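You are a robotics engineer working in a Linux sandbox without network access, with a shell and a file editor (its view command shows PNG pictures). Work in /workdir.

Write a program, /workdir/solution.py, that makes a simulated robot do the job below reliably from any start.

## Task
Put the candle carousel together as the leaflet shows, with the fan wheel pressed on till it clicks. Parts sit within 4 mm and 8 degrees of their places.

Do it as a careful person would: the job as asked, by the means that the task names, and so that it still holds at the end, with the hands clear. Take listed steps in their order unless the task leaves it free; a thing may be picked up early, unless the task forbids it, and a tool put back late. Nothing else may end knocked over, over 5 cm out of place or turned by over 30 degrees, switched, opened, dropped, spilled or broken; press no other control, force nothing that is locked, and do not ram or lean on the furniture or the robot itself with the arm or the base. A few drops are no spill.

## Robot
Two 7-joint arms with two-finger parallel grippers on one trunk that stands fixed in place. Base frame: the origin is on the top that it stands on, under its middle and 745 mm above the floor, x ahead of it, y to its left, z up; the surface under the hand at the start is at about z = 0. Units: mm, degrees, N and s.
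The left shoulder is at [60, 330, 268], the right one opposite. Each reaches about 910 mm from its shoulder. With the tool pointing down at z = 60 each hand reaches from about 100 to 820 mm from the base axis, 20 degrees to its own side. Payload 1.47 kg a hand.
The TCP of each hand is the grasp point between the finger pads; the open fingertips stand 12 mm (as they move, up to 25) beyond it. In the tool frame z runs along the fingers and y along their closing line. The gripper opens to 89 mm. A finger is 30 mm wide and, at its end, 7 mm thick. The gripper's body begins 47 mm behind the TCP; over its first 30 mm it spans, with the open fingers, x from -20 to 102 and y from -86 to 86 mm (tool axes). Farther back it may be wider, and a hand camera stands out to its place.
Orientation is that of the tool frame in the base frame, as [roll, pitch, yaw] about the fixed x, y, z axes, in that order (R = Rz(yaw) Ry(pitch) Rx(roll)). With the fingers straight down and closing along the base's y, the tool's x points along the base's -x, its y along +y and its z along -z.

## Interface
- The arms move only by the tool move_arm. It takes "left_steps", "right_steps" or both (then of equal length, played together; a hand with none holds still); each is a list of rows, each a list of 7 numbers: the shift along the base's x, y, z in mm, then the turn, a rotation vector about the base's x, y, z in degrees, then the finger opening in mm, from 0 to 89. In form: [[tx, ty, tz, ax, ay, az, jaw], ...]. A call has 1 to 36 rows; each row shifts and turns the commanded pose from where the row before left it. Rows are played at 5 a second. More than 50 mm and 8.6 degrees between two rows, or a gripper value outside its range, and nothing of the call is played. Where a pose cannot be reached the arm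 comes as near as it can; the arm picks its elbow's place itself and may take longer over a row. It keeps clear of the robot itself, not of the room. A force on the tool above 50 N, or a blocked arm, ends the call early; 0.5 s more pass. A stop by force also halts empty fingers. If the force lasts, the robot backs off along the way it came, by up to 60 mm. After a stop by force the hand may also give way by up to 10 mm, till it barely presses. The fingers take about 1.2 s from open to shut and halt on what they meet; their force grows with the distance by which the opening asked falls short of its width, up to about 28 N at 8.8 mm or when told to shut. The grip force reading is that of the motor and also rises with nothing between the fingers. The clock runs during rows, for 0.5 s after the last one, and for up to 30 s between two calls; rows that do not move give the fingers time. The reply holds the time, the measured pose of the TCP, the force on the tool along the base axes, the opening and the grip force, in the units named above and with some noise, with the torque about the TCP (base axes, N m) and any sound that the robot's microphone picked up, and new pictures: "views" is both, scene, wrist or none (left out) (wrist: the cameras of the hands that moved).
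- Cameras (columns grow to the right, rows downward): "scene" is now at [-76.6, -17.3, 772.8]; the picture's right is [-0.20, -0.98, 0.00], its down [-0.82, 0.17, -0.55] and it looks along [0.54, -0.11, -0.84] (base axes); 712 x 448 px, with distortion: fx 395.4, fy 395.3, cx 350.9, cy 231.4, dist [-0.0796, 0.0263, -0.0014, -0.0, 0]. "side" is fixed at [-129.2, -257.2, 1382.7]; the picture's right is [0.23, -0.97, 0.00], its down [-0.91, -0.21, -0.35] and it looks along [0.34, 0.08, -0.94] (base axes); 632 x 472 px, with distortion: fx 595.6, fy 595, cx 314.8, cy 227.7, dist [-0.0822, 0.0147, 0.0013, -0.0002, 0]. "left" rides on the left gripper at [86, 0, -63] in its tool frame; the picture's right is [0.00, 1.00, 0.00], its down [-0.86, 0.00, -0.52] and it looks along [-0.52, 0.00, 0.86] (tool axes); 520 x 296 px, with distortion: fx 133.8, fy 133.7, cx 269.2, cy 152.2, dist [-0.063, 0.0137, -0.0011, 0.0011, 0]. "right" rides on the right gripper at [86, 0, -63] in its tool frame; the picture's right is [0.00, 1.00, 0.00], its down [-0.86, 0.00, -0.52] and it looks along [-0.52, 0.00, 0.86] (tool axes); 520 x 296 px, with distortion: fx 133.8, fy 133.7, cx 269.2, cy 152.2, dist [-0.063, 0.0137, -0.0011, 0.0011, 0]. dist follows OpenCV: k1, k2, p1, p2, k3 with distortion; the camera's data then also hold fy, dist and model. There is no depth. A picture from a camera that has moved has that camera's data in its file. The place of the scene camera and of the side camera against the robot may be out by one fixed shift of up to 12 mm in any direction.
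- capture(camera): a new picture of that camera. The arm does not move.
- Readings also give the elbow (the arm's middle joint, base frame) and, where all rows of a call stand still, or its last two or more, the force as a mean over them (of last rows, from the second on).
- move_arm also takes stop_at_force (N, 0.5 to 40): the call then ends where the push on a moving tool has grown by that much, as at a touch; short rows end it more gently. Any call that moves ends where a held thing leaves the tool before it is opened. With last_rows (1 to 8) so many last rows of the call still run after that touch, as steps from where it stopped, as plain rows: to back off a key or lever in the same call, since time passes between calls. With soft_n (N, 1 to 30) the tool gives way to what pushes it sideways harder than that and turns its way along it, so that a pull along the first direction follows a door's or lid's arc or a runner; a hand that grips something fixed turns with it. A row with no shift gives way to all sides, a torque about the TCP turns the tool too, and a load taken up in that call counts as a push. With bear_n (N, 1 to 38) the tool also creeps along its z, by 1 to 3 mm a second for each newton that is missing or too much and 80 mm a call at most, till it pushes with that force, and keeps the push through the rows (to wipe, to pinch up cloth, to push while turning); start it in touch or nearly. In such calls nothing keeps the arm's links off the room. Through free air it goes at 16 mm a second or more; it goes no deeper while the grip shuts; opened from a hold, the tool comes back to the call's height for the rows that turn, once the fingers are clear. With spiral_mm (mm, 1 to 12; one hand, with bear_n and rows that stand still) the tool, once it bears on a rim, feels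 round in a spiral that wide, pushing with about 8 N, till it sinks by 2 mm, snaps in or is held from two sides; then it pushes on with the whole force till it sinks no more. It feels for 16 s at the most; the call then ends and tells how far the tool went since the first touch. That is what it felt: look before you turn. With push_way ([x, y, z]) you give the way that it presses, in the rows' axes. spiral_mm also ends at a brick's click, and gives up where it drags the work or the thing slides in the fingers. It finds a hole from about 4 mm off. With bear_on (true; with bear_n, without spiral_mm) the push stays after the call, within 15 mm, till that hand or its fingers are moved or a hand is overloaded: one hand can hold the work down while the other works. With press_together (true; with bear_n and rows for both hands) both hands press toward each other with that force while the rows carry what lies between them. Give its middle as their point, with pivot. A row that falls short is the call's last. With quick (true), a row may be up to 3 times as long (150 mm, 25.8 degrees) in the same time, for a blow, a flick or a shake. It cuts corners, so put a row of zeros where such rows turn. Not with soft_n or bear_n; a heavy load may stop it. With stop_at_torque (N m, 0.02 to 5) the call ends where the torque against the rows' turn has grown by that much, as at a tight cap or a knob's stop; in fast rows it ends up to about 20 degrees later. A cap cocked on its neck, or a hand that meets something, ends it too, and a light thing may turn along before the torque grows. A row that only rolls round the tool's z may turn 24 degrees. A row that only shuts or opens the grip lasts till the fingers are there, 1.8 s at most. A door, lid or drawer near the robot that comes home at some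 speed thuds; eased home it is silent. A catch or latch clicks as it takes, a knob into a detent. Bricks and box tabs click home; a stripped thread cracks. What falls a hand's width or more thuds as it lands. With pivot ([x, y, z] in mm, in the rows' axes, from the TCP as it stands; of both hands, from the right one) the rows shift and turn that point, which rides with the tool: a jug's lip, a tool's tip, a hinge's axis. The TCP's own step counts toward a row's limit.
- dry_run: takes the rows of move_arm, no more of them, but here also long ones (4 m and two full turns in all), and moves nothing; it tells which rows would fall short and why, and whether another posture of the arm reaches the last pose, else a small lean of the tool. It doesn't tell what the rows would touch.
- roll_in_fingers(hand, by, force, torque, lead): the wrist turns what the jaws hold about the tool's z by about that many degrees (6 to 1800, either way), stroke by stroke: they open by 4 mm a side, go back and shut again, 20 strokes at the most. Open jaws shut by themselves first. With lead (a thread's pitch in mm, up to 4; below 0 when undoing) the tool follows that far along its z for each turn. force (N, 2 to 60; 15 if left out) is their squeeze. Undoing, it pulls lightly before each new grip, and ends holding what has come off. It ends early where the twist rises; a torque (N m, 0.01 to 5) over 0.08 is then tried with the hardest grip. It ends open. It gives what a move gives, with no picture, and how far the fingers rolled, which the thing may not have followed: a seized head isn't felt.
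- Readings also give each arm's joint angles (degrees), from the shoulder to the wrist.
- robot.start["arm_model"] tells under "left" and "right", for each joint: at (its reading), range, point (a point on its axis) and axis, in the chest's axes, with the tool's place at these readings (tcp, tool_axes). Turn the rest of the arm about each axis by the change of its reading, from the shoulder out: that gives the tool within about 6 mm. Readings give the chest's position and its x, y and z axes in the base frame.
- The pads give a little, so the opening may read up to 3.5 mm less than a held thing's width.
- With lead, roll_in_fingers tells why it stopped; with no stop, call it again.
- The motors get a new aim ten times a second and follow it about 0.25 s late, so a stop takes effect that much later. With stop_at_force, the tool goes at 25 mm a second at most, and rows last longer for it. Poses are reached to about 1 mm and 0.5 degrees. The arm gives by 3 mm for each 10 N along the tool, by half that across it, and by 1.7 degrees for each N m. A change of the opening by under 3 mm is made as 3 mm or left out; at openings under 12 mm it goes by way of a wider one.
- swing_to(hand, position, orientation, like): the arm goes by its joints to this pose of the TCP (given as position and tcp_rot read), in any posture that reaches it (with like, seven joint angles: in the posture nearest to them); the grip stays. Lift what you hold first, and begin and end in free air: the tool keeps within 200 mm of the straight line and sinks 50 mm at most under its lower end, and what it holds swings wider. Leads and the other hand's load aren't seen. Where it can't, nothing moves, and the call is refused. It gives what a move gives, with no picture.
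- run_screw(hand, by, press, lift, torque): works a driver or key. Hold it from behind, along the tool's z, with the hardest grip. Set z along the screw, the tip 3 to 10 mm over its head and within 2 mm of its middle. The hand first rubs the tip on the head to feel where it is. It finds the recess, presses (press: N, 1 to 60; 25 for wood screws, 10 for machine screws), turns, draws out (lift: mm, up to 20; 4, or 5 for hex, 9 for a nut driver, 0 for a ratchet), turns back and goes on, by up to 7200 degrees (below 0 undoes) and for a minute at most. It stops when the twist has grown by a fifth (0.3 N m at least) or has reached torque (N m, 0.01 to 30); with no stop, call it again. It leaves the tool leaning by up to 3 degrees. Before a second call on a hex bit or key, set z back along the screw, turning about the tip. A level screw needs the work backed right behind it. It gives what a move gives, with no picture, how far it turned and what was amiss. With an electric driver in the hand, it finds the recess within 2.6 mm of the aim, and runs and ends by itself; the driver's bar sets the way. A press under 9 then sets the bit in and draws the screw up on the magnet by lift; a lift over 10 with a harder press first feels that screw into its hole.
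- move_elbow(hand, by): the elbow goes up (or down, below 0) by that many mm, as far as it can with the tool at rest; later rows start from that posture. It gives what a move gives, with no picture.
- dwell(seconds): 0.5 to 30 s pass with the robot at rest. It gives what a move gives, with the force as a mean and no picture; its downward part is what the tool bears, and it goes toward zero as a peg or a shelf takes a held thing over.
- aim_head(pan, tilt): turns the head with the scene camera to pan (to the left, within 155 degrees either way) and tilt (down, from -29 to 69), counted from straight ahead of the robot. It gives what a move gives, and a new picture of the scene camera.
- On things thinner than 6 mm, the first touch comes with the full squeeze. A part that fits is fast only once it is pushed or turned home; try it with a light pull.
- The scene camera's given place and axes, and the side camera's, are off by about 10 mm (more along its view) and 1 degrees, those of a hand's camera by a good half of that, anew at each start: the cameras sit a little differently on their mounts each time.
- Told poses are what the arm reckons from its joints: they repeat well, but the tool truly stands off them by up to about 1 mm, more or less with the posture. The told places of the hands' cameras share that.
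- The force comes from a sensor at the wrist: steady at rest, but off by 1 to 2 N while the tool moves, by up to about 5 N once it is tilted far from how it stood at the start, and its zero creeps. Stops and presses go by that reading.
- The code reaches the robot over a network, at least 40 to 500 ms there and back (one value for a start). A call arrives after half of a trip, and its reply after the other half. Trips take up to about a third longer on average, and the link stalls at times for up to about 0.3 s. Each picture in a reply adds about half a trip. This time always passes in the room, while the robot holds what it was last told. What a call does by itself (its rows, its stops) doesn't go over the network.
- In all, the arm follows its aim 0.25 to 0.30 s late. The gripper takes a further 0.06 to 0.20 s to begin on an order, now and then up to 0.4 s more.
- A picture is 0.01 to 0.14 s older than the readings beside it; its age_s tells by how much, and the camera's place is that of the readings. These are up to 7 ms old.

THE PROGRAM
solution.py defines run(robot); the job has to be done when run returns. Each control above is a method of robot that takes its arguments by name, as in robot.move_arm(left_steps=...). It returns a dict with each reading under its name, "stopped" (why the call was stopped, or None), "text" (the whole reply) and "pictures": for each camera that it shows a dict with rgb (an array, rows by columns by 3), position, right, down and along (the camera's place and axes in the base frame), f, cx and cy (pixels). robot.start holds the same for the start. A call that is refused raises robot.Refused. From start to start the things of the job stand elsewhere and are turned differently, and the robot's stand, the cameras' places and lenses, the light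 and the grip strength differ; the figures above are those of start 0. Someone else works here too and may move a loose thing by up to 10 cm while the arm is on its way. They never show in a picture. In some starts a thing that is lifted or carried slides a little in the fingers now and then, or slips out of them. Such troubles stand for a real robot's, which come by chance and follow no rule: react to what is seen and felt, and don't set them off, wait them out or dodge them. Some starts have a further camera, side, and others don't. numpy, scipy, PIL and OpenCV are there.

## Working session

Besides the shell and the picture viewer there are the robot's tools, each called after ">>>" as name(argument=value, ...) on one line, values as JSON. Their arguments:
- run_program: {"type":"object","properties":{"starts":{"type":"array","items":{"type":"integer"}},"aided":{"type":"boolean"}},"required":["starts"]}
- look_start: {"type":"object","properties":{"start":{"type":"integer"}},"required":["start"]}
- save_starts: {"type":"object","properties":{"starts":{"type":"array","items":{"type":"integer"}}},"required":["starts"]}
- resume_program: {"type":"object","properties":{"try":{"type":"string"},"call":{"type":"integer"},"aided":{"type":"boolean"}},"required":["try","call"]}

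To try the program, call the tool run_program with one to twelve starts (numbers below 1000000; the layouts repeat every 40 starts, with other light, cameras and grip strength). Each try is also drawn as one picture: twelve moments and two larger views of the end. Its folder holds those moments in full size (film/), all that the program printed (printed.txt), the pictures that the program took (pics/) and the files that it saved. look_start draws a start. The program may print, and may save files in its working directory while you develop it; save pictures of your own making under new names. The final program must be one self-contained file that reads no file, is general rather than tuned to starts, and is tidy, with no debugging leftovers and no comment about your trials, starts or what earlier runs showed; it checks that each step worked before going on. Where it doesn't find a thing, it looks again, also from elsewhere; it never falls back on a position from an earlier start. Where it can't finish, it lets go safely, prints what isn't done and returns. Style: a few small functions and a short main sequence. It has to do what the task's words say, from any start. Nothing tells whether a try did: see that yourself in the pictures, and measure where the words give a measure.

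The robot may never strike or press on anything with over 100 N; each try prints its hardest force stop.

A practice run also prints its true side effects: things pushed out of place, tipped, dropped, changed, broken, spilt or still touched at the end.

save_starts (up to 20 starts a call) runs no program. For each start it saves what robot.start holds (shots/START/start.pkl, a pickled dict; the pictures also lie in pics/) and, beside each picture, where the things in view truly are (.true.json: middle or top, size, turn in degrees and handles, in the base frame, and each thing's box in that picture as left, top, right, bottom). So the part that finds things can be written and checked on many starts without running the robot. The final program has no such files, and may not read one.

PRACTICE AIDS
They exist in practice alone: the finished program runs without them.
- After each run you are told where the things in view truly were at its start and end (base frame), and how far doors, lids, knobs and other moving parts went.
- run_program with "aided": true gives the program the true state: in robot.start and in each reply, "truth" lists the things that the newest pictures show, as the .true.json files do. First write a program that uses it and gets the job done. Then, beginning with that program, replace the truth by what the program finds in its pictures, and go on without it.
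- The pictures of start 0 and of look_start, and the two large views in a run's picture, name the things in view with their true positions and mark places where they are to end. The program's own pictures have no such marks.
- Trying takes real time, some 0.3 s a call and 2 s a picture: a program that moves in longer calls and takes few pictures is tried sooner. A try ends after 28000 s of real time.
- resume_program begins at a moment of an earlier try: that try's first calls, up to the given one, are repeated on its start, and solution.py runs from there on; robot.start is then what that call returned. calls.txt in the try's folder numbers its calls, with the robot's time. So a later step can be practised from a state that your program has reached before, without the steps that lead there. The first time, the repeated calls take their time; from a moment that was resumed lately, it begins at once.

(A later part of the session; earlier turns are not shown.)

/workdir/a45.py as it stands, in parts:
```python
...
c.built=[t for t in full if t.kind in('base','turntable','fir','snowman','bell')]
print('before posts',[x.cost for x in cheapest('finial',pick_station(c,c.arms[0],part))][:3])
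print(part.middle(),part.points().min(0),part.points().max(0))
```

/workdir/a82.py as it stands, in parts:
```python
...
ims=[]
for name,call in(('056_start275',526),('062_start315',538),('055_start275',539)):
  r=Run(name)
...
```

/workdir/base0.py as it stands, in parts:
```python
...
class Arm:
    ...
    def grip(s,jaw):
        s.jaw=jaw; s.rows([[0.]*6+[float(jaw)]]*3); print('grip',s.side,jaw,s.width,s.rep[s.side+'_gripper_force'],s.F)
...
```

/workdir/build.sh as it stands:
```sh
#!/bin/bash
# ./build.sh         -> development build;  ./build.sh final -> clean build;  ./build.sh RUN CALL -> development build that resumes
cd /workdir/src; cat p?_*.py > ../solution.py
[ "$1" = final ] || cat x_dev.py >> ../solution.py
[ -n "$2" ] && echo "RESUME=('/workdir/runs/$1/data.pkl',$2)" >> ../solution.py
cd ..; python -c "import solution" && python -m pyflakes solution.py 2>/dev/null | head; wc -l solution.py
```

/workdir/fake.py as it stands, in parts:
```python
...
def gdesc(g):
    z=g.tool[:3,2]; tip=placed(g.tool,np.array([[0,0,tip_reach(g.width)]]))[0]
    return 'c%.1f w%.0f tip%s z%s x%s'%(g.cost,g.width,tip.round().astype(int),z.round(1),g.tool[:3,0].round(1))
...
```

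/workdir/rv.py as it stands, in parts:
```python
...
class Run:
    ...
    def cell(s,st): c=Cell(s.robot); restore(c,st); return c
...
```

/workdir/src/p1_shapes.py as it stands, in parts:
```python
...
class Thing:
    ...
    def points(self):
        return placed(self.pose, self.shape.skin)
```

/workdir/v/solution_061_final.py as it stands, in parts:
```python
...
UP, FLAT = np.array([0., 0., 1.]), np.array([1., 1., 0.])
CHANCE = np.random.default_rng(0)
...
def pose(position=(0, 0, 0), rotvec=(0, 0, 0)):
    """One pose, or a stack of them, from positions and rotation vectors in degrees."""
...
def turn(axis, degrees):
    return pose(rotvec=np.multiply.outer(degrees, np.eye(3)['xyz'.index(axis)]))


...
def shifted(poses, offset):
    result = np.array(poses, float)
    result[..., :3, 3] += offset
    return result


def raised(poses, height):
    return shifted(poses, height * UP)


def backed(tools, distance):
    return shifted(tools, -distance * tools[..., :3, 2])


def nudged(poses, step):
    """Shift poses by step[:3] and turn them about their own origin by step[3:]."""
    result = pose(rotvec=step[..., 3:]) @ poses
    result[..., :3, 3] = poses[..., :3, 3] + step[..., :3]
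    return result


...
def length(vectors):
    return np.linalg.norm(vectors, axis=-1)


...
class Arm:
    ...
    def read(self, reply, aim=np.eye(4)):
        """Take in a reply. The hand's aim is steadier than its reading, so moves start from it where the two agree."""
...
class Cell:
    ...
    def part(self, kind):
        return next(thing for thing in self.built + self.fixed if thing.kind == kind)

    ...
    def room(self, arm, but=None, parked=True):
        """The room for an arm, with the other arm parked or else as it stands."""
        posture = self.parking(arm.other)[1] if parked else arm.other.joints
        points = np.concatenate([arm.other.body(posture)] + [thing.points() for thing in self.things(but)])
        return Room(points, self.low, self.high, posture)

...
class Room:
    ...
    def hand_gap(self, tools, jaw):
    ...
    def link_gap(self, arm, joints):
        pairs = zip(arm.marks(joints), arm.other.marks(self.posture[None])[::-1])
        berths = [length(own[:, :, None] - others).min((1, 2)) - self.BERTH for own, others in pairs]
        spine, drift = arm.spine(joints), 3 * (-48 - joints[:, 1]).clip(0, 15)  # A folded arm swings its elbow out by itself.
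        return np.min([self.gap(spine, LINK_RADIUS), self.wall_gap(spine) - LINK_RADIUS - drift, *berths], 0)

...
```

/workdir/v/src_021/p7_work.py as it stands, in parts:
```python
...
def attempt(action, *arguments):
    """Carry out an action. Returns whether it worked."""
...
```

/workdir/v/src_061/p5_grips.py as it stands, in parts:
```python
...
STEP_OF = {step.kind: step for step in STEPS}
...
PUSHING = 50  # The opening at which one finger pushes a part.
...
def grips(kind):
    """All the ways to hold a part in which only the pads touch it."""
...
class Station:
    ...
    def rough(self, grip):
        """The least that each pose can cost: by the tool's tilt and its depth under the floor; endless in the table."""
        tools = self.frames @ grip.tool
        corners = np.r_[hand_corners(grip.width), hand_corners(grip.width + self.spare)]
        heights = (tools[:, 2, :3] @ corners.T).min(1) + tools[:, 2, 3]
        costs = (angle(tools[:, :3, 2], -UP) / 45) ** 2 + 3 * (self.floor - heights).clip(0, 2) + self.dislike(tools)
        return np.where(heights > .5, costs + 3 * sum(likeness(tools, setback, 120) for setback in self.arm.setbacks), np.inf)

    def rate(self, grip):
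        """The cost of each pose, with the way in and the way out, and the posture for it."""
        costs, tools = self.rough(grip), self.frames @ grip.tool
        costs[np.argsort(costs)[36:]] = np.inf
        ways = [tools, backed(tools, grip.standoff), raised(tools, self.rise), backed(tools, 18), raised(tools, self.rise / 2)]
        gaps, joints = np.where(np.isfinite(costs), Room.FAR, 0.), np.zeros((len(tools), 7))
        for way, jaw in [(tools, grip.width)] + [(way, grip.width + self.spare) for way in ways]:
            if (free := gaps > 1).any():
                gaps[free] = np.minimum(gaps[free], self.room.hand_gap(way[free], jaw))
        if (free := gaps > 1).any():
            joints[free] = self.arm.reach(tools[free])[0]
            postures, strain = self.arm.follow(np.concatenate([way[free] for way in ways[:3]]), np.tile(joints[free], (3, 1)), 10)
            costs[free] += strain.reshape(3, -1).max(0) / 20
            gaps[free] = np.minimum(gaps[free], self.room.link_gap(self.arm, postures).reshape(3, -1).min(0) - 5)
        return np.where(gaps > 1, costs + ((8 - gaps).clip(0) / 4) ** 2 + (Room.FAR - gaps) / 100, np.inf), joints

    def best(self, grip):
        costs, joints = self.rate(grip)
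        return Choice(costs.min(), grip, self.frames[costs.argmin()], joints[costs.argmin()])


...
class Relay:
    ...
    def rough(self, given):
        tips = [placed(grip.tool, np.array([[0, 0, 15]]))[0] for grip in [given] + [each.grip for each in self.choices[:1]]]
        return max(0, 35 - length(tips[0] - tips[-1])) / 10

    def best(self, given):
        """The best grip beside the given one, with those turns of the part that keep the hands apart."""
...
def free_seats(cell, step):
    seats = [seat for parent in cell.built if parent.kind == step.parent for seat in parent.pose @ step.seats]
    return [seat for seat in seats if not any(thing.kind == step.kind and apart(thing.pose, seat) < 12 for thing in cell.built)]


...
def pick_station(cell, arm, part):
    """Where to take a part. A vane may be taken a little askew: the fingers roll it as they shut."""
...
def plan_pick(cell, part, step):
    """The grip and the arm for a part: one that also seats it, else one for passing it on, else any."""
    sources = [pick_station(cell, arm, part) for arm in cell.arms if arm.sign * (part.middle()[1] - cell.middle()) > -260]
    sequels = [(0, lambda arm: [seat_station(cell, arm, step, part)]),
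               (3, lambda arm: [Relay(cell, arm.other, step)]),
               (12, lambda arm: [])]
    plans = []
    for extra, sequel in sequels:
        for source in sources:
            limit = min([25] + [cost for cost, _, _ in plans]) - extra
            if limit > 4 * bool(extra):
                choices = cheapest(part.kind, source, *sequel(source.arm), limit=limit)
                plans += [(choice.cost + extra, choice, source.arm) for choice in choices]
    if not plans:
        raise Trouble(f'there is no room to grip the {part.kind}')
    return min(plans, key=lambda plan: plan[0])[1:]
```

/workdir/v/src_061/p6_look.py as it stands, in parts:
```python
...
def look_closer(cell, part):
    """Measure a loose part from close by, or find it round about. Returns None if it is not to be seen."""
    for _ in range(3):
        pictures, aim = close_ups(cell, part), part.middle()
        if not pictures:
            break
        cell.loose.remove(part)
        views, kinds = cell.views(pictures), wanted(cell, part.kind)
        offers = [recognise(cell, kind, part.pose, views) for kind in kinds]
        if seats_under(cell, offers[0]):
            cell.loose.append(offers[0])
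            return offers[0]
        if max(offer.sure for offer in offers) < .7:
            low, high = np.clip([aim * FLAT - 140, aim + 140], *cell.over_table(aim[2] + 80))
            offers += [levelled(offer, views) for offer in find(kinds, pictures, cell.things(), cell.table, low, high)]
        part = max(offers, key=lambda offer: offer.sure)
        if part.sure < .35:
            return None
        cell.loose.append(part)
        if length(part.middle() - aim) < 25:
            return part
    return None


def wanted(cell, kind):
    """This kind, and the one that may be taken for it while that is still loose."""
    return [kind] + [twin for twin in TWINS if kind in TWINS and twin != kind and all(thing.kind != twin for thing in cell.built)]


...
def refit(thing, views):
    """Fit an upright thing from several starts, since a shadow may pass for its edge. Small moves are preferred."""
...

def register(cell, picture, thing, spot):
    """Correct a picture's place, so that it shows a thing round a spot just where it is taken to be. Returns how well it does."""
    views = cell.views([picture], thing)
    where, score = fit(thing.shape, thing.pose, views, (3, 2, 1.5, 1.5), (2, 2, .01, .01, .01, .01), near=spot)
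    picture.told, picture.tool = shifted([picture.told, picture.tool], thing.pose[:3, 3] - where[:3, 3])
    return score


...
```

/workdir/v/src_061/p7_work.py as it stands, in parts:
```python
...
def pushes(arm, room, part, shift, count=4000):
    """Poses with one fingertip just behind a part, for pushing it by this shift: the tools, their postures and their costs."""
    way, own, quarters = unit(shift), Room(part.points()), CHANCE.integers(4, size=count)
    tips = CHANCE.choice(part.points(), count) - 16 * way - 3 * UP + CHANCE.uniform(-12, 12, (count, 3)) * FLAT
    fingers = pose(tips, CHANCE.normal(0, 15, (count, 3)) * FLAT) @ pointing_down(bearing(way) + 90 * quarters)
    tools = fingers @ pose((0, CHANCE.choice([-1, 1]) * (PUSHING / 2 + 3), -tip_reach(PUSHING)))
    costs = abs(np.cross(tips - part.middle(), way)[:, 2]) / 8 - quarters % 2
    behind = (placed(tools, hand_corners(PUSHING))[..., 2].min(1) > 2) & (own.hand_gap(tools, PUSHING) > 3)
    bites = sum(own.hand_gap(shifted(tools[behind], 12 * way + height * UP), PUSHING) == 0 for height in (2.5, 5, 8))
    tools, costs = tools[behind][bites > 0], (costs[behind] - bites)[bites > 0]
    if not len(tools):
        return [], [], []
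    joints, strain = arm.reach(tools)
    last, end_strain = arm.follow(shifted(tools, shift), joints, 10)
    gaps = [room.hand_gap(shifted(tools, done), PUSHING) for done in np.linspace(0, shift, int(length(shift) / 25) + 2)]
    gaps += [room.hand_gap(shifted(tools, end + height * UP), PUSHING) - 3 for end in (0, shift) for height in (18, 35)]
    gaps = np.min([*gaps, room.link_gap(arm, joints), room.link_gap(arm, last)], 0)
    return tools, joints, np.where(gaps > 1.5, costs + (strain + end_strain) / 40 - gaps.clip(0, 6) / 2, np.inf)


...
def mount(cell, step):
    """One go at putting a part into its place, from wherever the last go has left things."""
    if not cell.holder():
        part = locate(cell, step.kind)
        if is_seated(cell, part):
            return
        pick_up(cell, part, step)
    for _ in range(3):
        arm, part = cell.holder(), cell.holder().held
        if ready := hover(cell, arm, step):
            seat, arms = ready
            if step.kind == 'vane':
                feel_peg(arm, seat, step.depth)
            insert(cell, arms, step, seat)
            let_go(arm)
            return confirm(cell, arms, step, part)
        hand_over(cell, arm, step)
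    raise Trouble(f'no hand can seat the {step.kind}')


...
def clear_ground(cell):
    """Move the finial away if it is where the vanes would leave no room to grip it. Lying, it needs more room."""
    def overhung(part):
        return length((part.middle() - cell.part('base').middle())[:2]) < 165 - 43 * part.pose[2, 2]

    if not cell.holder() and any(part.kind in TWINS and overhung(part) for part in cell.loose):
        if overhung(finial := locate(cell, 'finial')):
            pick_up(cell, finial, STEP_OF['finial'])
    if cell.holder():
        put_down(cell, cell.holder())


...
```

```bash
cd /workdir; python3 - <<'E'
import re
def sub(f,a,b):
    s=open(f).read(); assert s.count(a)==1,(f,a,s.count(a)); open(f,'w').write(s.replace(a,b))
sub('src/p7_work.py',"""    gaps = [room.hand_gap(shifted(tools, done), PUSHING) for done in np.linspace(0, shift, int(length(shift) / 25) + 2)]
    gaps += [room.hand_gap(shifted(tools, end + height * UP), PUSHING) - 3 for end in (0, shift) for height in (18, 35)]
    gaps = np.min([*gaps, room.link_gap(arm, joints), room.link_gap(arm, last)], 0)
""","""    gaps = np.minimum(room.link_gap(arm, joints), room.link_gap(arm, last))
    lifts = [end + height * UP for end in (0, shift) for height in (18, 35)]
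    for offset in [*lifts, *np.linspace(0, shift, int(length(shift) / 8) + 2)]:
        if (free := gaps > 1.5).any():
            gaps[free] = np.minimum(gaps[free], room.hand_gap(shifted(tools[free], offset), PUSHING) - 3 * (offset[2] > 1))
""")
sub('src/p7_work.py',"""    if step.kind == 'vane':
        attempt(clear_ground, cell, tries=5)""","""    if step.kind in ('post', 'vane'):
        attempt(clear_ground, cell, tries=5)""")
sub('src/p7_work.py',"Move the finial away if it is where the vanes would leave no room to grip it. Lying, it needs more room.","Move the finial away if the carousel would leave no room to grip it there. Lying, it needs more room.")
sub('src/p5_grips.py',"""        ways = [tools, backed(tools, grip.standoff), raised(tools, self.rise), backed(tools, 18), raised(tools, self.rise / 2)]
""","""        ways = [tools, backed(tools, grip.standoff), raised(tools, self.rise)]
        ways += [backed(tools, 8), backed(tools, 18), raised(tools, self.rise / 2)]
""")
sub('src/p6_look.py',"""        cell.loose.remove(part)
        views, kinds = cell.views(pictures), wanted(cell, part.kind)
""","""        if pictures[0].arm.setbacks:
            track_stands(cell, aim, pictures)
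        cell.loose.remove(part)
        views, kinds = cell.views(pictures), wanted(cell, part.kind)
""")
sub('src/p6_look.py',"""def register(cell, picture""",'''def track_stands(cell, spot, pictures):
    """Measure the rack or the tray anew if it is next to a spot, since a failed grip or push may have moved it."""
    for stand in map(cell.part, ('rack', 'tray')):
        if length(stand.points() - spot).min() < 40:
            where, score = refit(stand, cell.views(pictures, stand))
            if score > .3:
                stand.pose = where


def register(cell, picture''')
E
sed -i 's/track_stands/track_furniture/; s/for stand in map(cell.part/for thing in map(cell.part/; s/length(stand.points() - spot)/length(thing.points() - spot)/; s/refit(stand, cell.views(pictures, stand))/refit(thing, cell.views(pictures, thing))/; s/                stand.pose = where/                thing.pose = where/' src/p6_look.py; grep -n -A8 "def track_furniture" src/p6_look.py
cat > a85.py <<'E'
from rv import *
def fixtray(c): c.part('tray').pose=c.part('tray').pose@pose((0,-4,0))
r=Run('062_start315')
ms=[s for s in r.states if s[1]=='mount']
for label,n in(('before posts',4),('before vanes',None)):
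    st=[s for s in ms if len(s[4]['built'])==(5 if n else 13)][0] if n else [s for s in r.states if s[1]=='pick_up' and s[2]==531][0]
    for trial in range(4):
        c=r.cell(st[4]); fixtray(c)
        f=[t for t in c.loose if t.kind=='finial'][0]
        f.pose=nudged(pose((371.6,72.8,6.6))@turn('z',-12.3+7)@turn('x',85),np.r_[CHANCE.normal(0,1,3),CHANCE.normal(0,3,3)])
        t0=time.time()
        try: ch,arm=plan_pick(c,f,STEP_OF['finial']) if not n else plan_pick(c,f,STEP_OF['finial']); print(label,arm.side,'%.1f'%ch.cost,gdesc(ch.grip),'%.1fs'%(time.time()-t0))
        except Exception as e: print(label,repr(e),'%.1fs'%(time.time()-t0))
E
OMP_NUM_THREADS=1 python3 a85.py
```

```text
240:def track_furniture(cell, spot, pictures):
241-    """Measure the rack or the tray anew if it is next to a spot, since a failed grip or push may have moved it."""
242-    for thing in map(cell.part, ('rack', 'tray')):
243-        if length(thing.points() - spot).min() < 40:
244-            where, score = refit(thing, cell.views(pictures, thing))
245-            if score > .3:
246-                thing.pose = where
247-
248-
before posts ValueError('need at least one array to concatenate') 0.1s
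before posts ValueError('need at least one array to concatenate') 0.0s
before posts ValueError('need at least one array to concatenate') 0.0s
before posts ValueError('need at least one array to concatenate') 0.0s
before vanes left 4.3 c1.3 w17 tip[-7  0 22] z[-1. -0. -0.] x[ 0. -0. -1.] 5.3s
before vanes Trouble('there is no room to grip the finial') 3.4s
before vanes Trouble('there is no room to grip the finial') 3.2s
before vanes right 6.8 c3.6 w16 tip[-2  0 22] z[-1.   0.   0.2] x[-0.2 -0.  -1. ] 3.8s
```

```bash
cd /workdir; python3 - <<'E'
def sub(f,a,b):
    s=open(f).read(); assert s.count(a)==1,(f,a,s.count(a)); open(f,'w').write(s.replace(a,b))
sub('src/p5_grips.py',"    for extra, sequel in sequels:\n","    for extra, sequel in sequels if free_seats(cell, step) else sequels[-1:]:\n")
E
cat > a85.py <<'E'
from rv import *
def fixtray(c): c.part('tray').pose=c.part('tray').pose@pose((0,-4,0))
r=Run('062_start315')
ms=[s for s in r.states if s[1]=='mount']
rng=np.random.default_rng(1)
for label,n in(('before posts',4),('before vanes',None)):
    st=[s for s in ms if len(s[4]['built'])==5][0] if n else [s for s in r.states if s[1]=='pick_up' and s[2]==531][0]
    for trial in range(8):
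        c=r.cell(st[4]); fixtray(c)
        f=[t for t in c.loose if t.kind=='finial'][0]
        f.pose=nudged(pose((371.6,72.8,6.6))@turn('z',-12.3+7)@turn('x',85)@pose((0,0,25)),np.r_[rng.normal(0,.7,3),rng.normal(0,3,3)])@pose((0,0,-25))
        t0=time.time()
        try: ch,arm=plan_pick(c,f,STEP_OF['finial']); print(label,arm.side,'%.1f'%ch.cost,gdesc(ch.grip),'%.1fs'%(time.time()-t0))
        except Trouble as e:
            print(label,repr(e),'%.1fs'%(time.time()-t0),'bottom %.1f'%f.points()[:,2].min())
            for arm in c.arms:
                s=pick_station(c,arm,f); ok=[]
                for g in grips('finial'):
                    if np.isfinite(s.rough(g)).any() and abs(g.tool[2,2])<.5:
                        b=s.best(g)
                        if np.isfinite(b.cost): ok.append((b.cost+g.cost,g))
                ok.sort(key=lambda x:x[0]); print('   ',arm.side,len(ok),[(round(x,1),gdesc(g)) for x,g in ok[:2]])
E
OMP_NUM_THREADS=1 python3 a85.py
```

```text
before posts left 3.2 c1.2 w17 tip[ 6  0 21] z[ 1.  -0.  -0.2] x[0.2 0.  1. ] 0.5s
before posts left 3.5 c1.2 w17 tip[-6  0 21] z[-1.  -0.  -0.2] x[ 0.2 -0.  -1. ] 0.2s
before posts left 4.8 c1.3 w17 tip[ 7  0 22] z[ 1. -0. -0.] x[0. 0. 1.] 0.3s
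before posts left 3.4 c1.2 w17 tip[-6  0 21] z[-1.  -0.  -0.2] x[ 0.2 -0.  -1. ] 0.2s
before posts left 4.8 c1.2 w17 tip[ 6  0 21] z[ 1.  -0.  -0.2] x[0.2 0.  1. ] 0.3s
before posts left 4.1 c1.3 w17 tip[-7  0 22] z[-1. -0. -0.] x[ 0. -0. -1.] 0.3s
before posts right 5.1 c1.3 w17 tip[ 7  0 22] z[ 1. -0. -0.] x[0. 0. 1.] 0.3s
before posts left 5.5 c1.3 w17 tip[ 7  0 22] z[ 1. -0. -0.] x[0. 0. 1.] 0.3s
before vanes left 5.4 c1.8 w17 tip[-5  0 22] z[-1. -0. -0.] x[ 0. -0. -1.] 4.9s
before vanes left 7.5 c2.8 w16 tip[-4  0 22] z[-1.   0.   0.2] x[-0.2 -0.  -1. ] 4.4s
before vanes left 6.1 c2.5 w17 tip[-4  0 22] z[-1. -0. -0.] x[ 0. -0. -1.] 4.0s
before vanes Trouble('there is no room to grip the finial') 3.2s bottom -1.4
    left 0 []
    right 0 []
before vanes Trouble('there is no room to grip the finial') 3.5s bottom 0.5
    left 0 []
    right 0 []
before vanes Trouble('there is no room to grip the finial') 3.5s bottom 0.5
    left 0 []
    right 0 []
before vanes right 6.9 c3.6 w16 tip[-2  0 22] z[-1.   0.   0.2] x[-0.2 -0.  -1. ] 3.6s
before vanes left 6.5 c1.8 w17 tip[-5  0 22] z[-1. -0. -0.] x[ 0. -0. -1.] 3.8s
```

```bash
cd /workdir; ./build.sh
```

```text
2014 solution.py
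```

>>> run_program(starts=[395,435,475,398,438,478,324,325,326,327])

```text
start 395: the program ran to its end; ended at 1920 s after 893 calls; force stops 0; side effects: none; picture: runs/063_start395/film.png
truly, at the start (base frame, mm): carousel base middle [388.0, -70.0, 9.0], turned -91.0 degrees; red turntable middle [468.0, 128.0, 87.0], turned -91.0 degrees; wooden fir middle [226.0, 242.0, 31.0], turned -54.0 degrees; wooden snowman middle [372.0, 375.0, 11.0], turned -174.0 degrees; wooden bell middle [543.0, 315.0, 25.0], turned -122.0 degrees; turned post middle [500.0, 223.0, 71.0], turned -91.0 degrees; red candle middle [366.0, 105.0, 41.0], turned -91.0 degrees; turned post middle [470.0, 278.0, 71.0], turned -91.0 degrees; red candle middle [367.0, 165.0, 41.0], turned -91.0 degrees; turned post middle [435.0, 224.0, 71.0], turned -91.0 degrees; red candle middle [368.0, 225.0, 41.0], turned -91.0 degrees; green crown piece middle [347.0, -253.0, 31.0], turned -30.0 degrees; fan vane middle [205.0, -368.0, 9.0], turned -98.0 degrees; fan vane middle [344.0, -402.0, 29.0], turned 90.0 degrees; fan vane middle [383.0, -501.0, 9.0], turned -179.0 degrees; fan vane middle [592.0, -376.0, 9.0], turned 52.0 degrees
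truly, at the end (base frame, mm): carousel base middle [388.0, -70.0, 9.0], turned -91.0 degrees; red turntable middle [389.0, -70.0, 84.0], turned -90.0 degrees; wooden fir middle [404.0, -96.0, 56.0], turned -68.0 degrees; wooden snowman middle [404.0, -43.0, 53.0], turned 14.0 degrees; wooden bell middle [358.0, -69.0, 49.0], turned 33.0 degrees; turned post middle [356.0, -125.0, 68.0], turned -141.0 degrees; red candle middle [431.0, 2.0, 41.0], turned -95.0 degrees; turned post middle [357.0, -14.0, 68.0], turned -31.0 degrees; red candle middle [429.0, -142.0, 41.0], turned -97.0 degrees; turned post middle [452.0, -70.0, 68.0], turned -152.0 degrees; red candle middle [305.0, -69.0, 41.0], turned 134.0 degrees; green crown piece middle [382.0, -57.0, 123.0], turned 30.0 degrees; fan vane middle [330.0, -36.0, 181.0], turned 150.0 degrees; fan vane middle [330.0, -104.0, 181.0], turned -150.0 degrees; fan vane middle [388.0, -2.0, 181.0], turned 91.0 degrees; fan vane middle [447.0, -35.0, 181.0], turned 31.0 degrees
The carousel is complete.
calls 893 pics 175 real 1259 cpu 195 built 19

start 435: the program ran to its end; ended at 1700 s after 869 calls; force stops 0; side effects: none; picture: runs/063_start435/film.png
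truly, at the start (base frame, mm): carousel base middle [388.0, -70.0, 9.0], turned -91.0 degrees; red turntable middle [468.0, 128.0, 87.0], turned -91.0 degrees; wooden fir middle [226.0, 242.0, 31.0], turned -54.0 degrees; wooden snowman middle [372.0, 375.0, 11.0], turned -174.0 degrees; wooden bell middle [543.0, 315.0, 25.0], turned -122.0 degrees; turned post middle [500.0, 223.0, 71.0], turned -91.0 degrees; red candle middle [366.0, 105.0, 41.0], turned -91.0 degrees; turned post middle [471.0, 278.0, 71.0], turned -91.0 degrees; red candle middle [367.0, 165.0, 41.0], turned -91.0 degrees; turned post middle [435.0, 224.0, 71.0], turned -91.0 degrees; red candle middle [368.0, 225.0, 41.0], turned -91.0 degrees; green crown piece middle [347.0, -253.0, 31.0], turned -30.0 degrees; fan vane middle [205.0, -368.0, 9.0], turned -98.0 degrees; fan vane middle [344.0, -402.0, 29.0], turned 90.0 degrees; fan vane middle [383.0, -501.0, 9.0], turned -179.0 degrees; fan vane middle [592.0, -376.0, 9.0], turned 52.0 degrees
truly, at the end (base frame, mm): carousel base middle [388.0, -70.0, 9.0], turned -91.0 degrees; red turntable middle [389.0, -70.0, 84.0], turned -89.0 degrees; wooden fir middle [405.0, -96.0, 56.0], turned -77.0 degrees; wooden snowman middle [404.0, -43.0, 53.0], turned 17.0 degrees; wooden bell middle [358.0, -71.0, 49.0], turned 35.0 degrees; turned post middle [356.0, -125.0, 68.0], turned -150.0 degrees; red candle middle [429.0, -142.0, 41.0], turned -93.0 degrees; turned post middle [357.0, -14.0, 68.0], turned 2.0 degrees; red candle middle [431.0, 2.0, 41.0], turned -104.0 degrees; turned post middle [452.0, -71.0, 68.0], turned -142.0 degrees; red candle middle [305.0, -69.0, 41.0], turned 131.0 degrees; green crown piece middle [382.0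, -57.0, 123.0], turned 29.0 degrees; fan vane middle [330.0, -36.0, 181.0], turned 150.0 degrees; fan vane middle [330.0, -104.0, 181.0], turned -150.0 degrees; fan vane middle [389.0, -2.0, 181.0], turned 90.0 degrees; fan vane middle [448.0, -36.0, 181.0], turned 30.0 degrees
Trouble: no free way for the left hand
The carousel is complete.
calls 869 pics 175 real 1215 cpu 202 built 19

start 475: the program ran to its end; ended at 1905 s after 949 calls; force stops 0; side effects: none; picture: runs/063_start475/film.png
truly, at the start (base frame, mm): carousel base middle [388.0, -70.0, 9.0], turned -91.0 degrees; red turntable middle [468.0, 128.0, 87.0], turned -91.0 degrees; wooden fir middle [226.0, 242.0, 31.0], turned -54.0 degrees; wooden snowman middle [372.0, 375.0, 11.0], turned -174.0 degrees; wooden bell middle [543.0, 315.0, 25.0], turned -122.0 degrees; turned post middle [500.0, 223.0, 71.0], turned -91.0 degrees; red candle middle [366.0, 105.0, 41.0], turned -91.0 degrees; turned post middle [471.0, 278.0, 71.0], turned -91.0 degrees; red candle middle [367.0, 165.0, 41.0], turned -91.0 degrees; turned post middle [435.0, 224.0, 71.0], turned -91.0 degrees; red candle middle [368.0, 225.0, 41.0], turned -91.0 degrees; green crown piece middle [347.0, -253.0, 31.0], turned -30.0 degrees; fan vane middle [205.0, -368.0, 9.0], turned -98.0 degrees; fan vane middle [344.0, -402.0, 29.0], turned 90.0 degrees; fan vane middle [383.0, -501.0, 9.0], turned -179.0 degrees; fan vane middle [592.0, -376.0, 9.0], turned 52.0 degrees
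truly, at the end (base frame, mm): carousel base middle [388.0, -70.0, 9.0], turned -91.0 degrees; red turntable middle [389.0, -70.0, 84.0], turned -90.0 degrees; wooden fir middle [404.0, -96.0, 56.0], turned -62.0 degrees; wooden snowman middle [404.0, -43.0, 53.0], turned 17.0 degrees; wooden bell middle [358.0, -70.0, 49.0], turned 44.0 degrees; turned post middle [356.0, -125.0, 68.0], turned -148.0 degrees; red candle middle [431.0, 2.0, 41.0], turned -103.0 degrees; turned post middle [357.0, -14.0, 68.0], turned -18.0 degrees; red candle middle [429.0, -142.0, 41.0], turned -99.0 degrees; turned post middle [452.0, -70.0, 68.0], turned -144.0 degrees; red candle middle [305.0, -69.0, 41.0], turned 142.0 degrees; green crown piece middle [382.0, -58.0, 123.0], turned 30.0 degrees; fan vane middle [329.0, -37.0, 181.0], turned 151.0 degrees; fan vane middle [330.0, -104.0, 181.0], turned -150.0 degrees; fan vane middle [388.0, -1.0, 181.0], turned 90.0 degrees; fan vane middle [447.0, -35.0, 181.0], turned 31.0 degrees
The carousel is complete.
calls 949 pics 176 real 1309 cpu 214 built 19

start 398: the program ran to its end; ended at 1944 s after 985 calls; force stops 0; side effects: none; picture: runs/063_start398/film.png
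truly, at the start (base frame, mm): carousel base middle [363.0, -58.0, 9.0], turned -84.0 degrees; red turntable middle [470.0, 130.0, 87.0], turned -90.0 degrees; wooden fir middle [278.0, 329.0, 31.0], turned 92.0 degrees; wooden snowman middle [252.0, 106.0, 28.0], turned -159.0 degrees; wooden bell middle [201.0, 52.0, 25.0], turned -152.0 degrees; turned post middle [500.0, 225.0, 71.0], turned -90.0 degrees; red candle middle [368.0, 105.0, 41.0], turned -90.0 degrees; turned post middle [470.0, 280.0, 71.0], turned -90.0 degrees; red candle middle [368.0, 165.0, 41.0], turned -90.0 degrees; turned post middle [435.0, 225.0, 71.0], turned -90.0 degrees; red candle middle [368.0, 225.0, 41.0], turned -90.0 degrees; green crown piece middle [347.0, -253.0, 31.0], turned -30.0 degrees; fan vane middle [300.0, -402.0, 29.0], turned 90.0 degrees; fan vane middle [457.0, -388.0, 17.0], turned -16.0 degrees; fan vane middle [193.0, -451.0, 9.0], turned -129.0 degrees; fan vane middle [368.0, -524.0, 9.0], turned -140.0 degrees
truly, at the end (base frame, mm): carousel base middle [362.0, -58.0, 9.0], turned -84.0 degrees; red turntable middle [363.0, -58.0, 84.0], turned -83.0 degrees; wooden fir middle [381.0, -83.0, 56.0], turned -21.0 degrees; wooden snowman middle [374.0, -30.0, 53.0], turned 112.0 degrees; wooden bell middle [332.0, -62.0, 49.0], turned 108.0 degrees; turned post middle [337.0, -117.0, 68.0], turned -132.0 degrees; red candle middle [396.0, 18.0, 41.0], turned 115.0 degrees; turned post middle [325.0, -7.0, 68.0], turned 13.0 degrees; red candle middle [411.0, -125.0, 41.0], turned -82.0 degrees; turned post middle [426.0, -51.0, 68.0], turned -130.0 degrees; red candle middle [280.0, -67.0, 41.0], turned 150.0 degrees; green crown piece middle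 [354.0, -47.0, 123.0], turned 36.0 degrees; fan vane middle [308.0, -98.0, 181.0], turned -144.0 degrees; fan vane middle [369.0, -125.0, 181.0], turned -84.0 degrees; fan vane middle [425.0, -85.0, 181.0], turned -23.0 degrees; fan vane middle [300.0, -31.0, 181.0], turned 156.0 degrees
Trouble: the other hand cannot take the vane
Trouble: the other hand cannot take the vane
Trouble: the other hand cannot take the vane
The carousel is complete.
calls 985 pics 179 real 1304 cpu 196 built 19

start 438: the program ran to its end; ended at 1921 s after 958 calls; force stops 0; side effects: none; picture: runs/063_start438/film.png
truly, at the start (base frame, mm): carousel base middle [363.0, -58.0, 9.0], turned -84.0 degrees; red turntable middle [470.0, 130.0, 87.0], turned -90.0 degrees; wooden fir middle [278.0, 329.0, 31.0], turned 92.0 degrees; wooden snowman middle [252.0, 106.0, 28.0], turned -159.0 degrees; wooden bell middle [201.0, 52.0, 25.0], turned -152.0 degrees; turned post middle [500.0, 225.0, 71.0], turned -90.0 degrees; red candle middle [368.0, 105.0, 41.0], turned -90.0 degrees; turned post middle [470.0, 280.0, 71.0], turned -90.0 degrees; red candle middle [368.0, 165.0, 41.0], turned -90.0 degrees; turned post middle [435.0, 225.0, 71.0], turned -90.0 degrees; red candle middle [368.0, 225.0, 41.0], turned -90.0 degrees; green crown piece middle [347.0, -253.0, 31.0], turned -30.0 degrees; fan vane middle [300.0, -402.0, 29.0], turned 90.0 degrees; fan vane middle [457.0, -388.0, 17.0], turned -16.0 degrees; fan vane middle [193.0, -451.0, 9.0], turned -129.0 degrees; fan vane middle [368.0, -524.0, 9.0], turned -140.0 degrees
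truly, at the end (base frame, mm): carousel base middle [363.0, -58.0, 9.0], turned -84.0 degrees; red turntable middle [363.0, -58.0, 84.0], turned -84.0 degrees; wooden fir middle [381.0, -83.0, 56.0], turned -24.0 degrees; wooden snowman middle [376.0, -30.0, 53.0], turned 28.0 degrees; wooden bell middle [333.0, -61.0, 49.0], turned 110.0 degrees; turned post middle [337.0, -116.0, 68.0], turned -134.0 degrees; red candle middle [397.0, 18.0, 41.0], turned -95.0 degrees; turned post middle [325.0, -6.0, 68.0], turned 6.0 degrees; red candle middle [412.0, -126.0, 41.0], turned -95.0 degrees; turned post middle [427.0, -51.0, 68.0], turned -144.0 degrees; red candle middle [280.0, -66.0, 41.0], turned 148.0 degrees; green crown piece middle [355.0, -47.0, 123.0], turned 36.0 degrees; fan vane middle [309.0, -98.0, 181.0], turned -144.0 degrees; fan vane middle [370.0, -125.0, 181.0], turned -84.0 degrees; fan vane middle [357.0, 9.0, 181.0], turned 96.0 degrees; fan vane middle [425.0, -86.0, 181.0], turned -24.0 degrees
Trouble: the other hand cannot take the vane
Trouble: the other hand cannot take the vane
The carousel is complete.
calls 958 pics 200 real 1363 cpu 238 built 19

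start 478: the program ran to its end; ended at 2042 s after 975 calls; force stops 0; side effects: none; picture: runs/063_start478/film.png
truly, at the start (base frame, mm): carousel base middle [363.0, -58.0, 9.0], turned -84.0 degrees; red turntable middle [470.0, 130.0, 87.0], turned -90.0 degrees; wooden fir middle [278.0, 329.0, 31.0], turned 92.0 degrees; wooden snowman middle [252.0, 106.0, 28.0], turned -159.0 degrees; wooden bell middle [201.0, 52.0, 25.0], turned -152.0 degrees; turned post middle [500.0, 225.0, 71.0], turned -90.0 degrees; red candle middle [368.0, 105.0, 41.0], turned -90.0 degrees; turned post middle [470.0, 280.0, 71.0], turned -90.0 degrees; red candle middle [368.0, 165.0, 41.0], turned -90.0 degrees; turned post middle [435.0, 225.0, 71.0], turned -90.0 degrees; red candle middle [368.0, 225.0, 41.0], turned -90.0 degrees; green crown piece middle [347.0, -253.0, 31.0], turned -30.0 degrees; fan vane middle [300.0, -402.0, 29.0], turned 90.0 degrees; fan vane middle [457.0, -387.0, 17.0], turned -16.0 degrees; fan vane middle [193.0, -451.0, 9.0], turned -129.0 degrees; fan vane middle [368.0, -524.0, 9.0], turned -140.0 degrees
truly, at the end (base frame, mm): carousel base middle [363.0, -58.0, 9.0], turned -84.0 degrees; red turntable middle [363.0, -58.0, 84.0], turned -82.0 degrees; wooden fir middle [382.0, -82.0, 56.0], turned -13.0 degrees; wooden snowman middle [375.0, -29.0, 53.0], turned -69.0 degrees; wooden bell middle [333.0, -62.0, 49.0], turned 106.0 degrees; turned post middle [337.0, -116.0, 68.0], turned -134.0 degrees; red candle middle [412.0, -125.0, 41.0], turned -84.0 degrees; turned post middle [325.0, -6.0, 68.0], turned 8.0 degrees; red candle middle [397.0, 18.0, 41.0], turned -93.0 degrees; turned post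 middle [427.0, -51.0, 68.0], turned -148.0 degrees; red candle middle [280.0, -66.0, 41.0], turned 140.0 degrees; green crown piece middle [355.0, -47.0, 123.0], turned 36.0 degrees; fan vane middle [308.0, -98.0, 181.0], turned -144.0 degrees; fan vane middle [418.0, -18.0, 181.0], turned 36.0 degrees; fan vane middle [356.0, 10.0, 181.0], turned 96.0 degrees; fan vane middle [425.0, -85.0, 181.0], turned -24.0 degrees
Trouble: the fingers missed the vane: they stood at 28 mm
Trouble: the other hand cannot take the vane
Trouble: the fingers missed the vane: they stood at 10 mm
Trouble: the vane is upside down
Trouble: the other hand cannot take the vane
The carousel is complete.
calls 975 pics 194 real 1312 cpu 201 built 19

start 324: the program ran to its end; ended at 2280 s after 1101 calls; force stops 0; side effects: none; picture: runs/063_start324/film.png
truly, at the start (base frame, mm): carousel base middle [356.0, -69.0, 9.0], turned -178.0 degrees; red turntable middle [470.0, 130.0, 87.0], turned -90.0 degrees; wooden fir middle [555.0, 284.0, 31.0], turned 128.0 degrees; wooden snowman middle [251.0, 173.0, 28.0], turned 91.0 degrees; wooden bell middle [516.0, 43.0, 25.0], turned -8.0 degrees; turned post middle [500.0, 225.0, 71.0], turned -90.0 degrees; red candle middle [368.0, 105.0, 41.0], turned -90.0 degrees; turned post middle [470.0, 280.0, 71.0], turned -90.0 degrees; red candle middle [368.0, 165.0, 41.0], turned -90.0 degrees; turned post middle [435.0, 225.0, 71.0], turned -90.0 degrees; red candle middle [368.0, 225.0, 41.0], turned -90.0 degrees; green crown piece middle [347.0, -253.0, 31.0], turned -30.0 degrees; fan vane middle [251.0, -468.0, 11.0], turned 76.0 degrees; fan vane middle [344.0, -402.0, 29.0], turned 90.0 degrees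; fan vane middle [225.0, -246.0, 9.0], turned 79.0 degrees; fan vane middle [376.0, -489.0, 9.0], turned 174.0 degrees
truly, at the end (base frame, mm): carousel base middle [356.0, -69.0, 9.0], turned -178.0 degrees; red turntable middle [356.0, -69.0, 84.0], turned -55.0 degrees; wooden fir middle [384.0, -82.0, 56.0], turned 101.0 degrees; wooden snowman middle [353.0, -38.0, 53.0], turned -10.0 degrees; wooden bell middle [331.0, -86.0, 49.0], turned -38.0 degrees; turned post middle [410.0, -35.0, 68.0], turned -45.0 degrees; red candle middle [353.0, 15.0, 41.0], turned -66.0 degrees; turned post middle [300.0, -39.0, 68.0], turned 128.0 degrees; red candle middle [429.0, -108.0, 41.0], turned -56.0 degrees; turned post middle [358.0, -133.0, 68.0], turned -161.0 degrees; red candle middle [286.0, -113.0, 41.0], turned 142.0 degrees; green crown piece middle [344.0, -63.0, 123.0], turned 62.0 degrees; fan vane middle [388.0, -9.0, 181.0], turned 62.0 degrees; fan vane middle [288.0, -71.0, 181.0], turned -178.0 degrees; fan vane middle [324.0, -128.0, 181.0], turned -118.0 degrees; fan vane middle [424.0, -65.0, 181.0], turned 3.0 degrees
Trouble: the vane slipped out
Trouble: the other hand cannot take the vane
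The carousel is complete.
calls 1101 pics 227 real 1458 cpu 242 built 19

start 325: the program ran to its end; ended at 1579 s after 820 calls; force stops 0; side effects: none; picture: runs/063_start325/film.png
truly, at the start (base frame, mm): carousel base middle [318.0, -107.0, 9.0], turned -93.0 degrees; red turntable middle [189.0, 111.0, 77.0], turned -1.0 degrees; wooden fir middle [352.0, 296.0, 31.0], turned 152.0 degrees; wooden snowman middle [546.0, 249.0, 11.0], turned -58.0 degrees; wooden bell middle [401.0, 282.0, 25.0], turned -44.0 degrees; turned post middle [450.0, 175.0, 71.0], turned -90.0 degrees; red candle middle [318.0, 55.0, 41.0], turned -90.0 degrees; turned post middle [420.0, 230.0, 71.0], turned -90.0 degrees; red candle middle [318.0, 115.0, 41.0], turned -90.0 degrees; turned post middle [385.0, 175.0, 71.0], turned -90.0 degrees; red candle middle [318.0, 175.0, 41.0], turned -90.0 degrees; green crown piece middle [297.0, -303.0, 31.0], turned -30.0 degrees; fan vane middle [250.0, -452.0, 29.0], turned 90.0 degrees; fan vane middle [333.0, -474.0, 30.0], turned -74.0 degrees; fan vane middle [228.0, -568.0, 9.0], turned -47.0 degrees; fan vane middle [426.0, -452.0, 29.0], turned 90.0 degrees
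truly, at the end (base frame, mm): carousel base middle [318.0, -107.0, 9.0], turned -93.0 degrees; red turntable middle [318.0, -107.0, 84.0], turned 29.0 degrees; wooden fir middle [333.0, -134.0, 56.0], turned 72.0 degrees; wooden snowman middle [334.0, -81.0, 53.0], turned 163.0 degrees; wooden bell middle [287.0, -107.0, 49.0], turned 68.0 degrees; turned post middle [283.0, -161.0, 68.0], turned -146.0 degrees; red candle middle [363.0, -37.0, 41.0], turned -96.0 degrees; turned post middle [289.0, -51.0, 68.0], turned 9.0 degrees; red candle middle [355.0, -181.0, 41.0], turned -96.0 degrees; turned post middle [381.0, -110.0, 68.0], turned -148.0 degrees; red candle middle [235.0, -103.0, 41.0], turned 127.0 degrees; green crown piece middle [312.0, -95.0, 123.0], turned 27.0 degrees; fan vane middle [258.0, -138.0, 181.0], turned -154.0 degrees; fan vane middle [321.0, -39.0, 181.0], turned 87.0 degrees; fan vane middle [261.0, -70.0, 181.0], turned 147.0 degrees; fan vane middle [375.0, -144.0, 181.0], turned -33.0 degrees
The carousel is complete.
calls 820 pics 168 real 1080 cpu 156 built 19

start 326: the program ran to its end; ended at 1606 s after 797 calls; force stops 0; side effects: none; picture: runs/063_start326/film.png
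truly, at the start (base frame, mm): carousel base middle [299.0, -57.0, 9.0], turned 87.0 degrees; red turntable middle [470.0, 130.0, 87.0], turned -90.0 degrees; wooden fir middle [451.0, 42.0, 31.0], turned 45.0 degrees; wooden snowman middle [247.0, 179.0, 28.0], turned -49.0 degrees; wooden bell middle [453.0, 376.0, 25.0], turned -31.0 degrees; turned post middle [500.0, 225.0, 71.0], turned -90.0 degrees; red candle middle [368.0, 105.0, 41.0], turned -90.0 degrees; turned post middle [470.0, 280.0, 71.0], turned -90.0 degrees; red candle middle [368.0, 165.0, 41.0], turned -90.0 degrees; turned post middle [435.0, 225.0, 71.0], turned -90.0 degrees; red candle middle [368.0, 225.0, 41.0], turned -90.0 degrees; green crown piece middle [347.0, -253.0, 31.0], turned -30.0 degrees; fan vane middle [452.0, -515.0, 9.0], turned 174.0 degrees; fan vane middle [213.0, -441.0, 9.0], turned 108.0 degrees; fan vane middle [388.0, -402.0, 29.0], turned 90.0 degrees; fan vane middle [432.0, -402.0, 29.0], turned 90.0 degrees
truly, at the end (base frame, mm): carousel base middle [299.0, -57.0, 9.0], turned 87.0 degrees; red turntable middle [299.0, -57.0, 84.0], turned -150.0 degrees; wooden fir middle [330.0, -57.0, 56.0], turned 169.0 degrees; wooden snowman middle [284.0, -30.0, 53.0], turned -123.0 degrees; wooden bell middle [284.0, -84.0, 49.0], turned -143.0 degrees; turned post middle [334.0, -3.0, 68.0], turned -21.0 degrees; red candle middle [382.0, -61.0, 41.0], turned -159.0 degrees; turned post middle [235.0, -54.0, 68.0], turned 130.0 degrees; red candle middle [261.0, 17.0, 41.0], turned -54.0 degrees; turned post middle [328.0, -114.0, 68.0], turned 178.0 degrees; red candle middle [253.0, -127.0, 41.0], turned -174.0 degrees; green crown piece middle [284.0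, -57.0, 123.0], turned 87.0 degrees; fan vane middle [359.0, -26.0, 181.0], turned 27.0 degrees; fan vane middle [303.0, 11.0, 181.0], turned 87.0 degrees; fan vane middle [239.0, -88.0, 181.0], turned -153.0 degrees; fan vane middle [295.0, -125.0, 181.0], turned -94.0 degrees
The carousel is complete.
calls 797 pics 164 real 1048 cpu 153 built 19

start 327: the program ran to its end; ended at 1631 s after 830 calls; force stops 0; side effects: none; picture: runs/063_start327/film.png
truly, at the start (base frame, mm): carousel base middle [298.0, -98.0, 9.0], turned -91.0 degrees; red turntable middle [420.0, 80.0, 87.0], turned -90.0 degrees; wooden fir middle [164.0, 2.0, 31.0], turned -103.0 degrees; wooden snowman middle [212.0, 111.0, 28.0], turned 31.0 degrees; wooden bell middle [403.0, 307.0, 25.0], turned 178.0 degrees; turned post middle [450.0, 175.0, 71.0], turned -90.0 degrees; red candle middle [318.0, 55.0, 41.0], turned -90.0 degrees; turned post middle [420.0, 230.0, 71.0], turned -90.0 degrees; red candle middle [318.0, 115.0, 41.0], turned -90.0 degrees; turned post middle [385.0, 175.0, 71.0], turned -90.0 degrees; red candle middle [318.0, 175.0, 41.0], turned -90.0 degrees; green crown piece middle [285.0, -302.0, 31.0], turned -30.0 degrees; fan vane middle [176.0, -534.0, 11.0], turned -15.0 degrees; fan vane middle [310.0, -579.0, 9.0], turned -74.0 degrees; fan vane middle [326.0, -452.0, 29.0], turned 90.0 degrees; fan vane middle [559.0, -437.0, 9.0], turned 44.0 degrees
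truly, at the end (base frame, mm): carousel base middle [298.0, -98.0, 9.0], turned -91.0 degrees; red turntable middle [298.0, -98.0, 84.0], turned -91.0 degrees; wooden fir middle [313.0, -125.0, 56.0], turned -95.0 degrees; wooden snowman middle [314.0, -72.0, 53.0], turned -146.0 degrees; wooden bell middle [268.0, -98.0, 49.0], turned -23.0 degrees; turned post middle [265.0, -153.0, 68.0], turned -149.0 degrees; red candle middle [341.0, -27.0, 41.0], turned -95.0 degrees; turned post middle [267.0, -42.0, 68.0], turned 20.0 degrees; red candle middle [338.0, -171.0, 41.0], turned -93.0 degrees; turned post middle [362.0, -99.0, 68.0], turned -148.0 degrees; red candle middle [215.0, -97.0, 41.0], turned 128.0 degrees; green crown piece middle [291.0, -86.0, 123.0], turned 29.0 degrees; fan vane middle [240.0, -63.0, 181.0], turned 149.0 degrees; fan vane middle [358.0, -65.0, 181.0], turned 29.0 degrees; fan vane middle [239.0, -131.0, 181.0], turned -151.0 degrees; fan vane middle [299.0, -30.0, 181.0], turned 89.0 degrees
Trouble: the left hand did not get to its place
The carousel is complete.
calls 830 pics 170 real 1118 cpu 163 built 19
```

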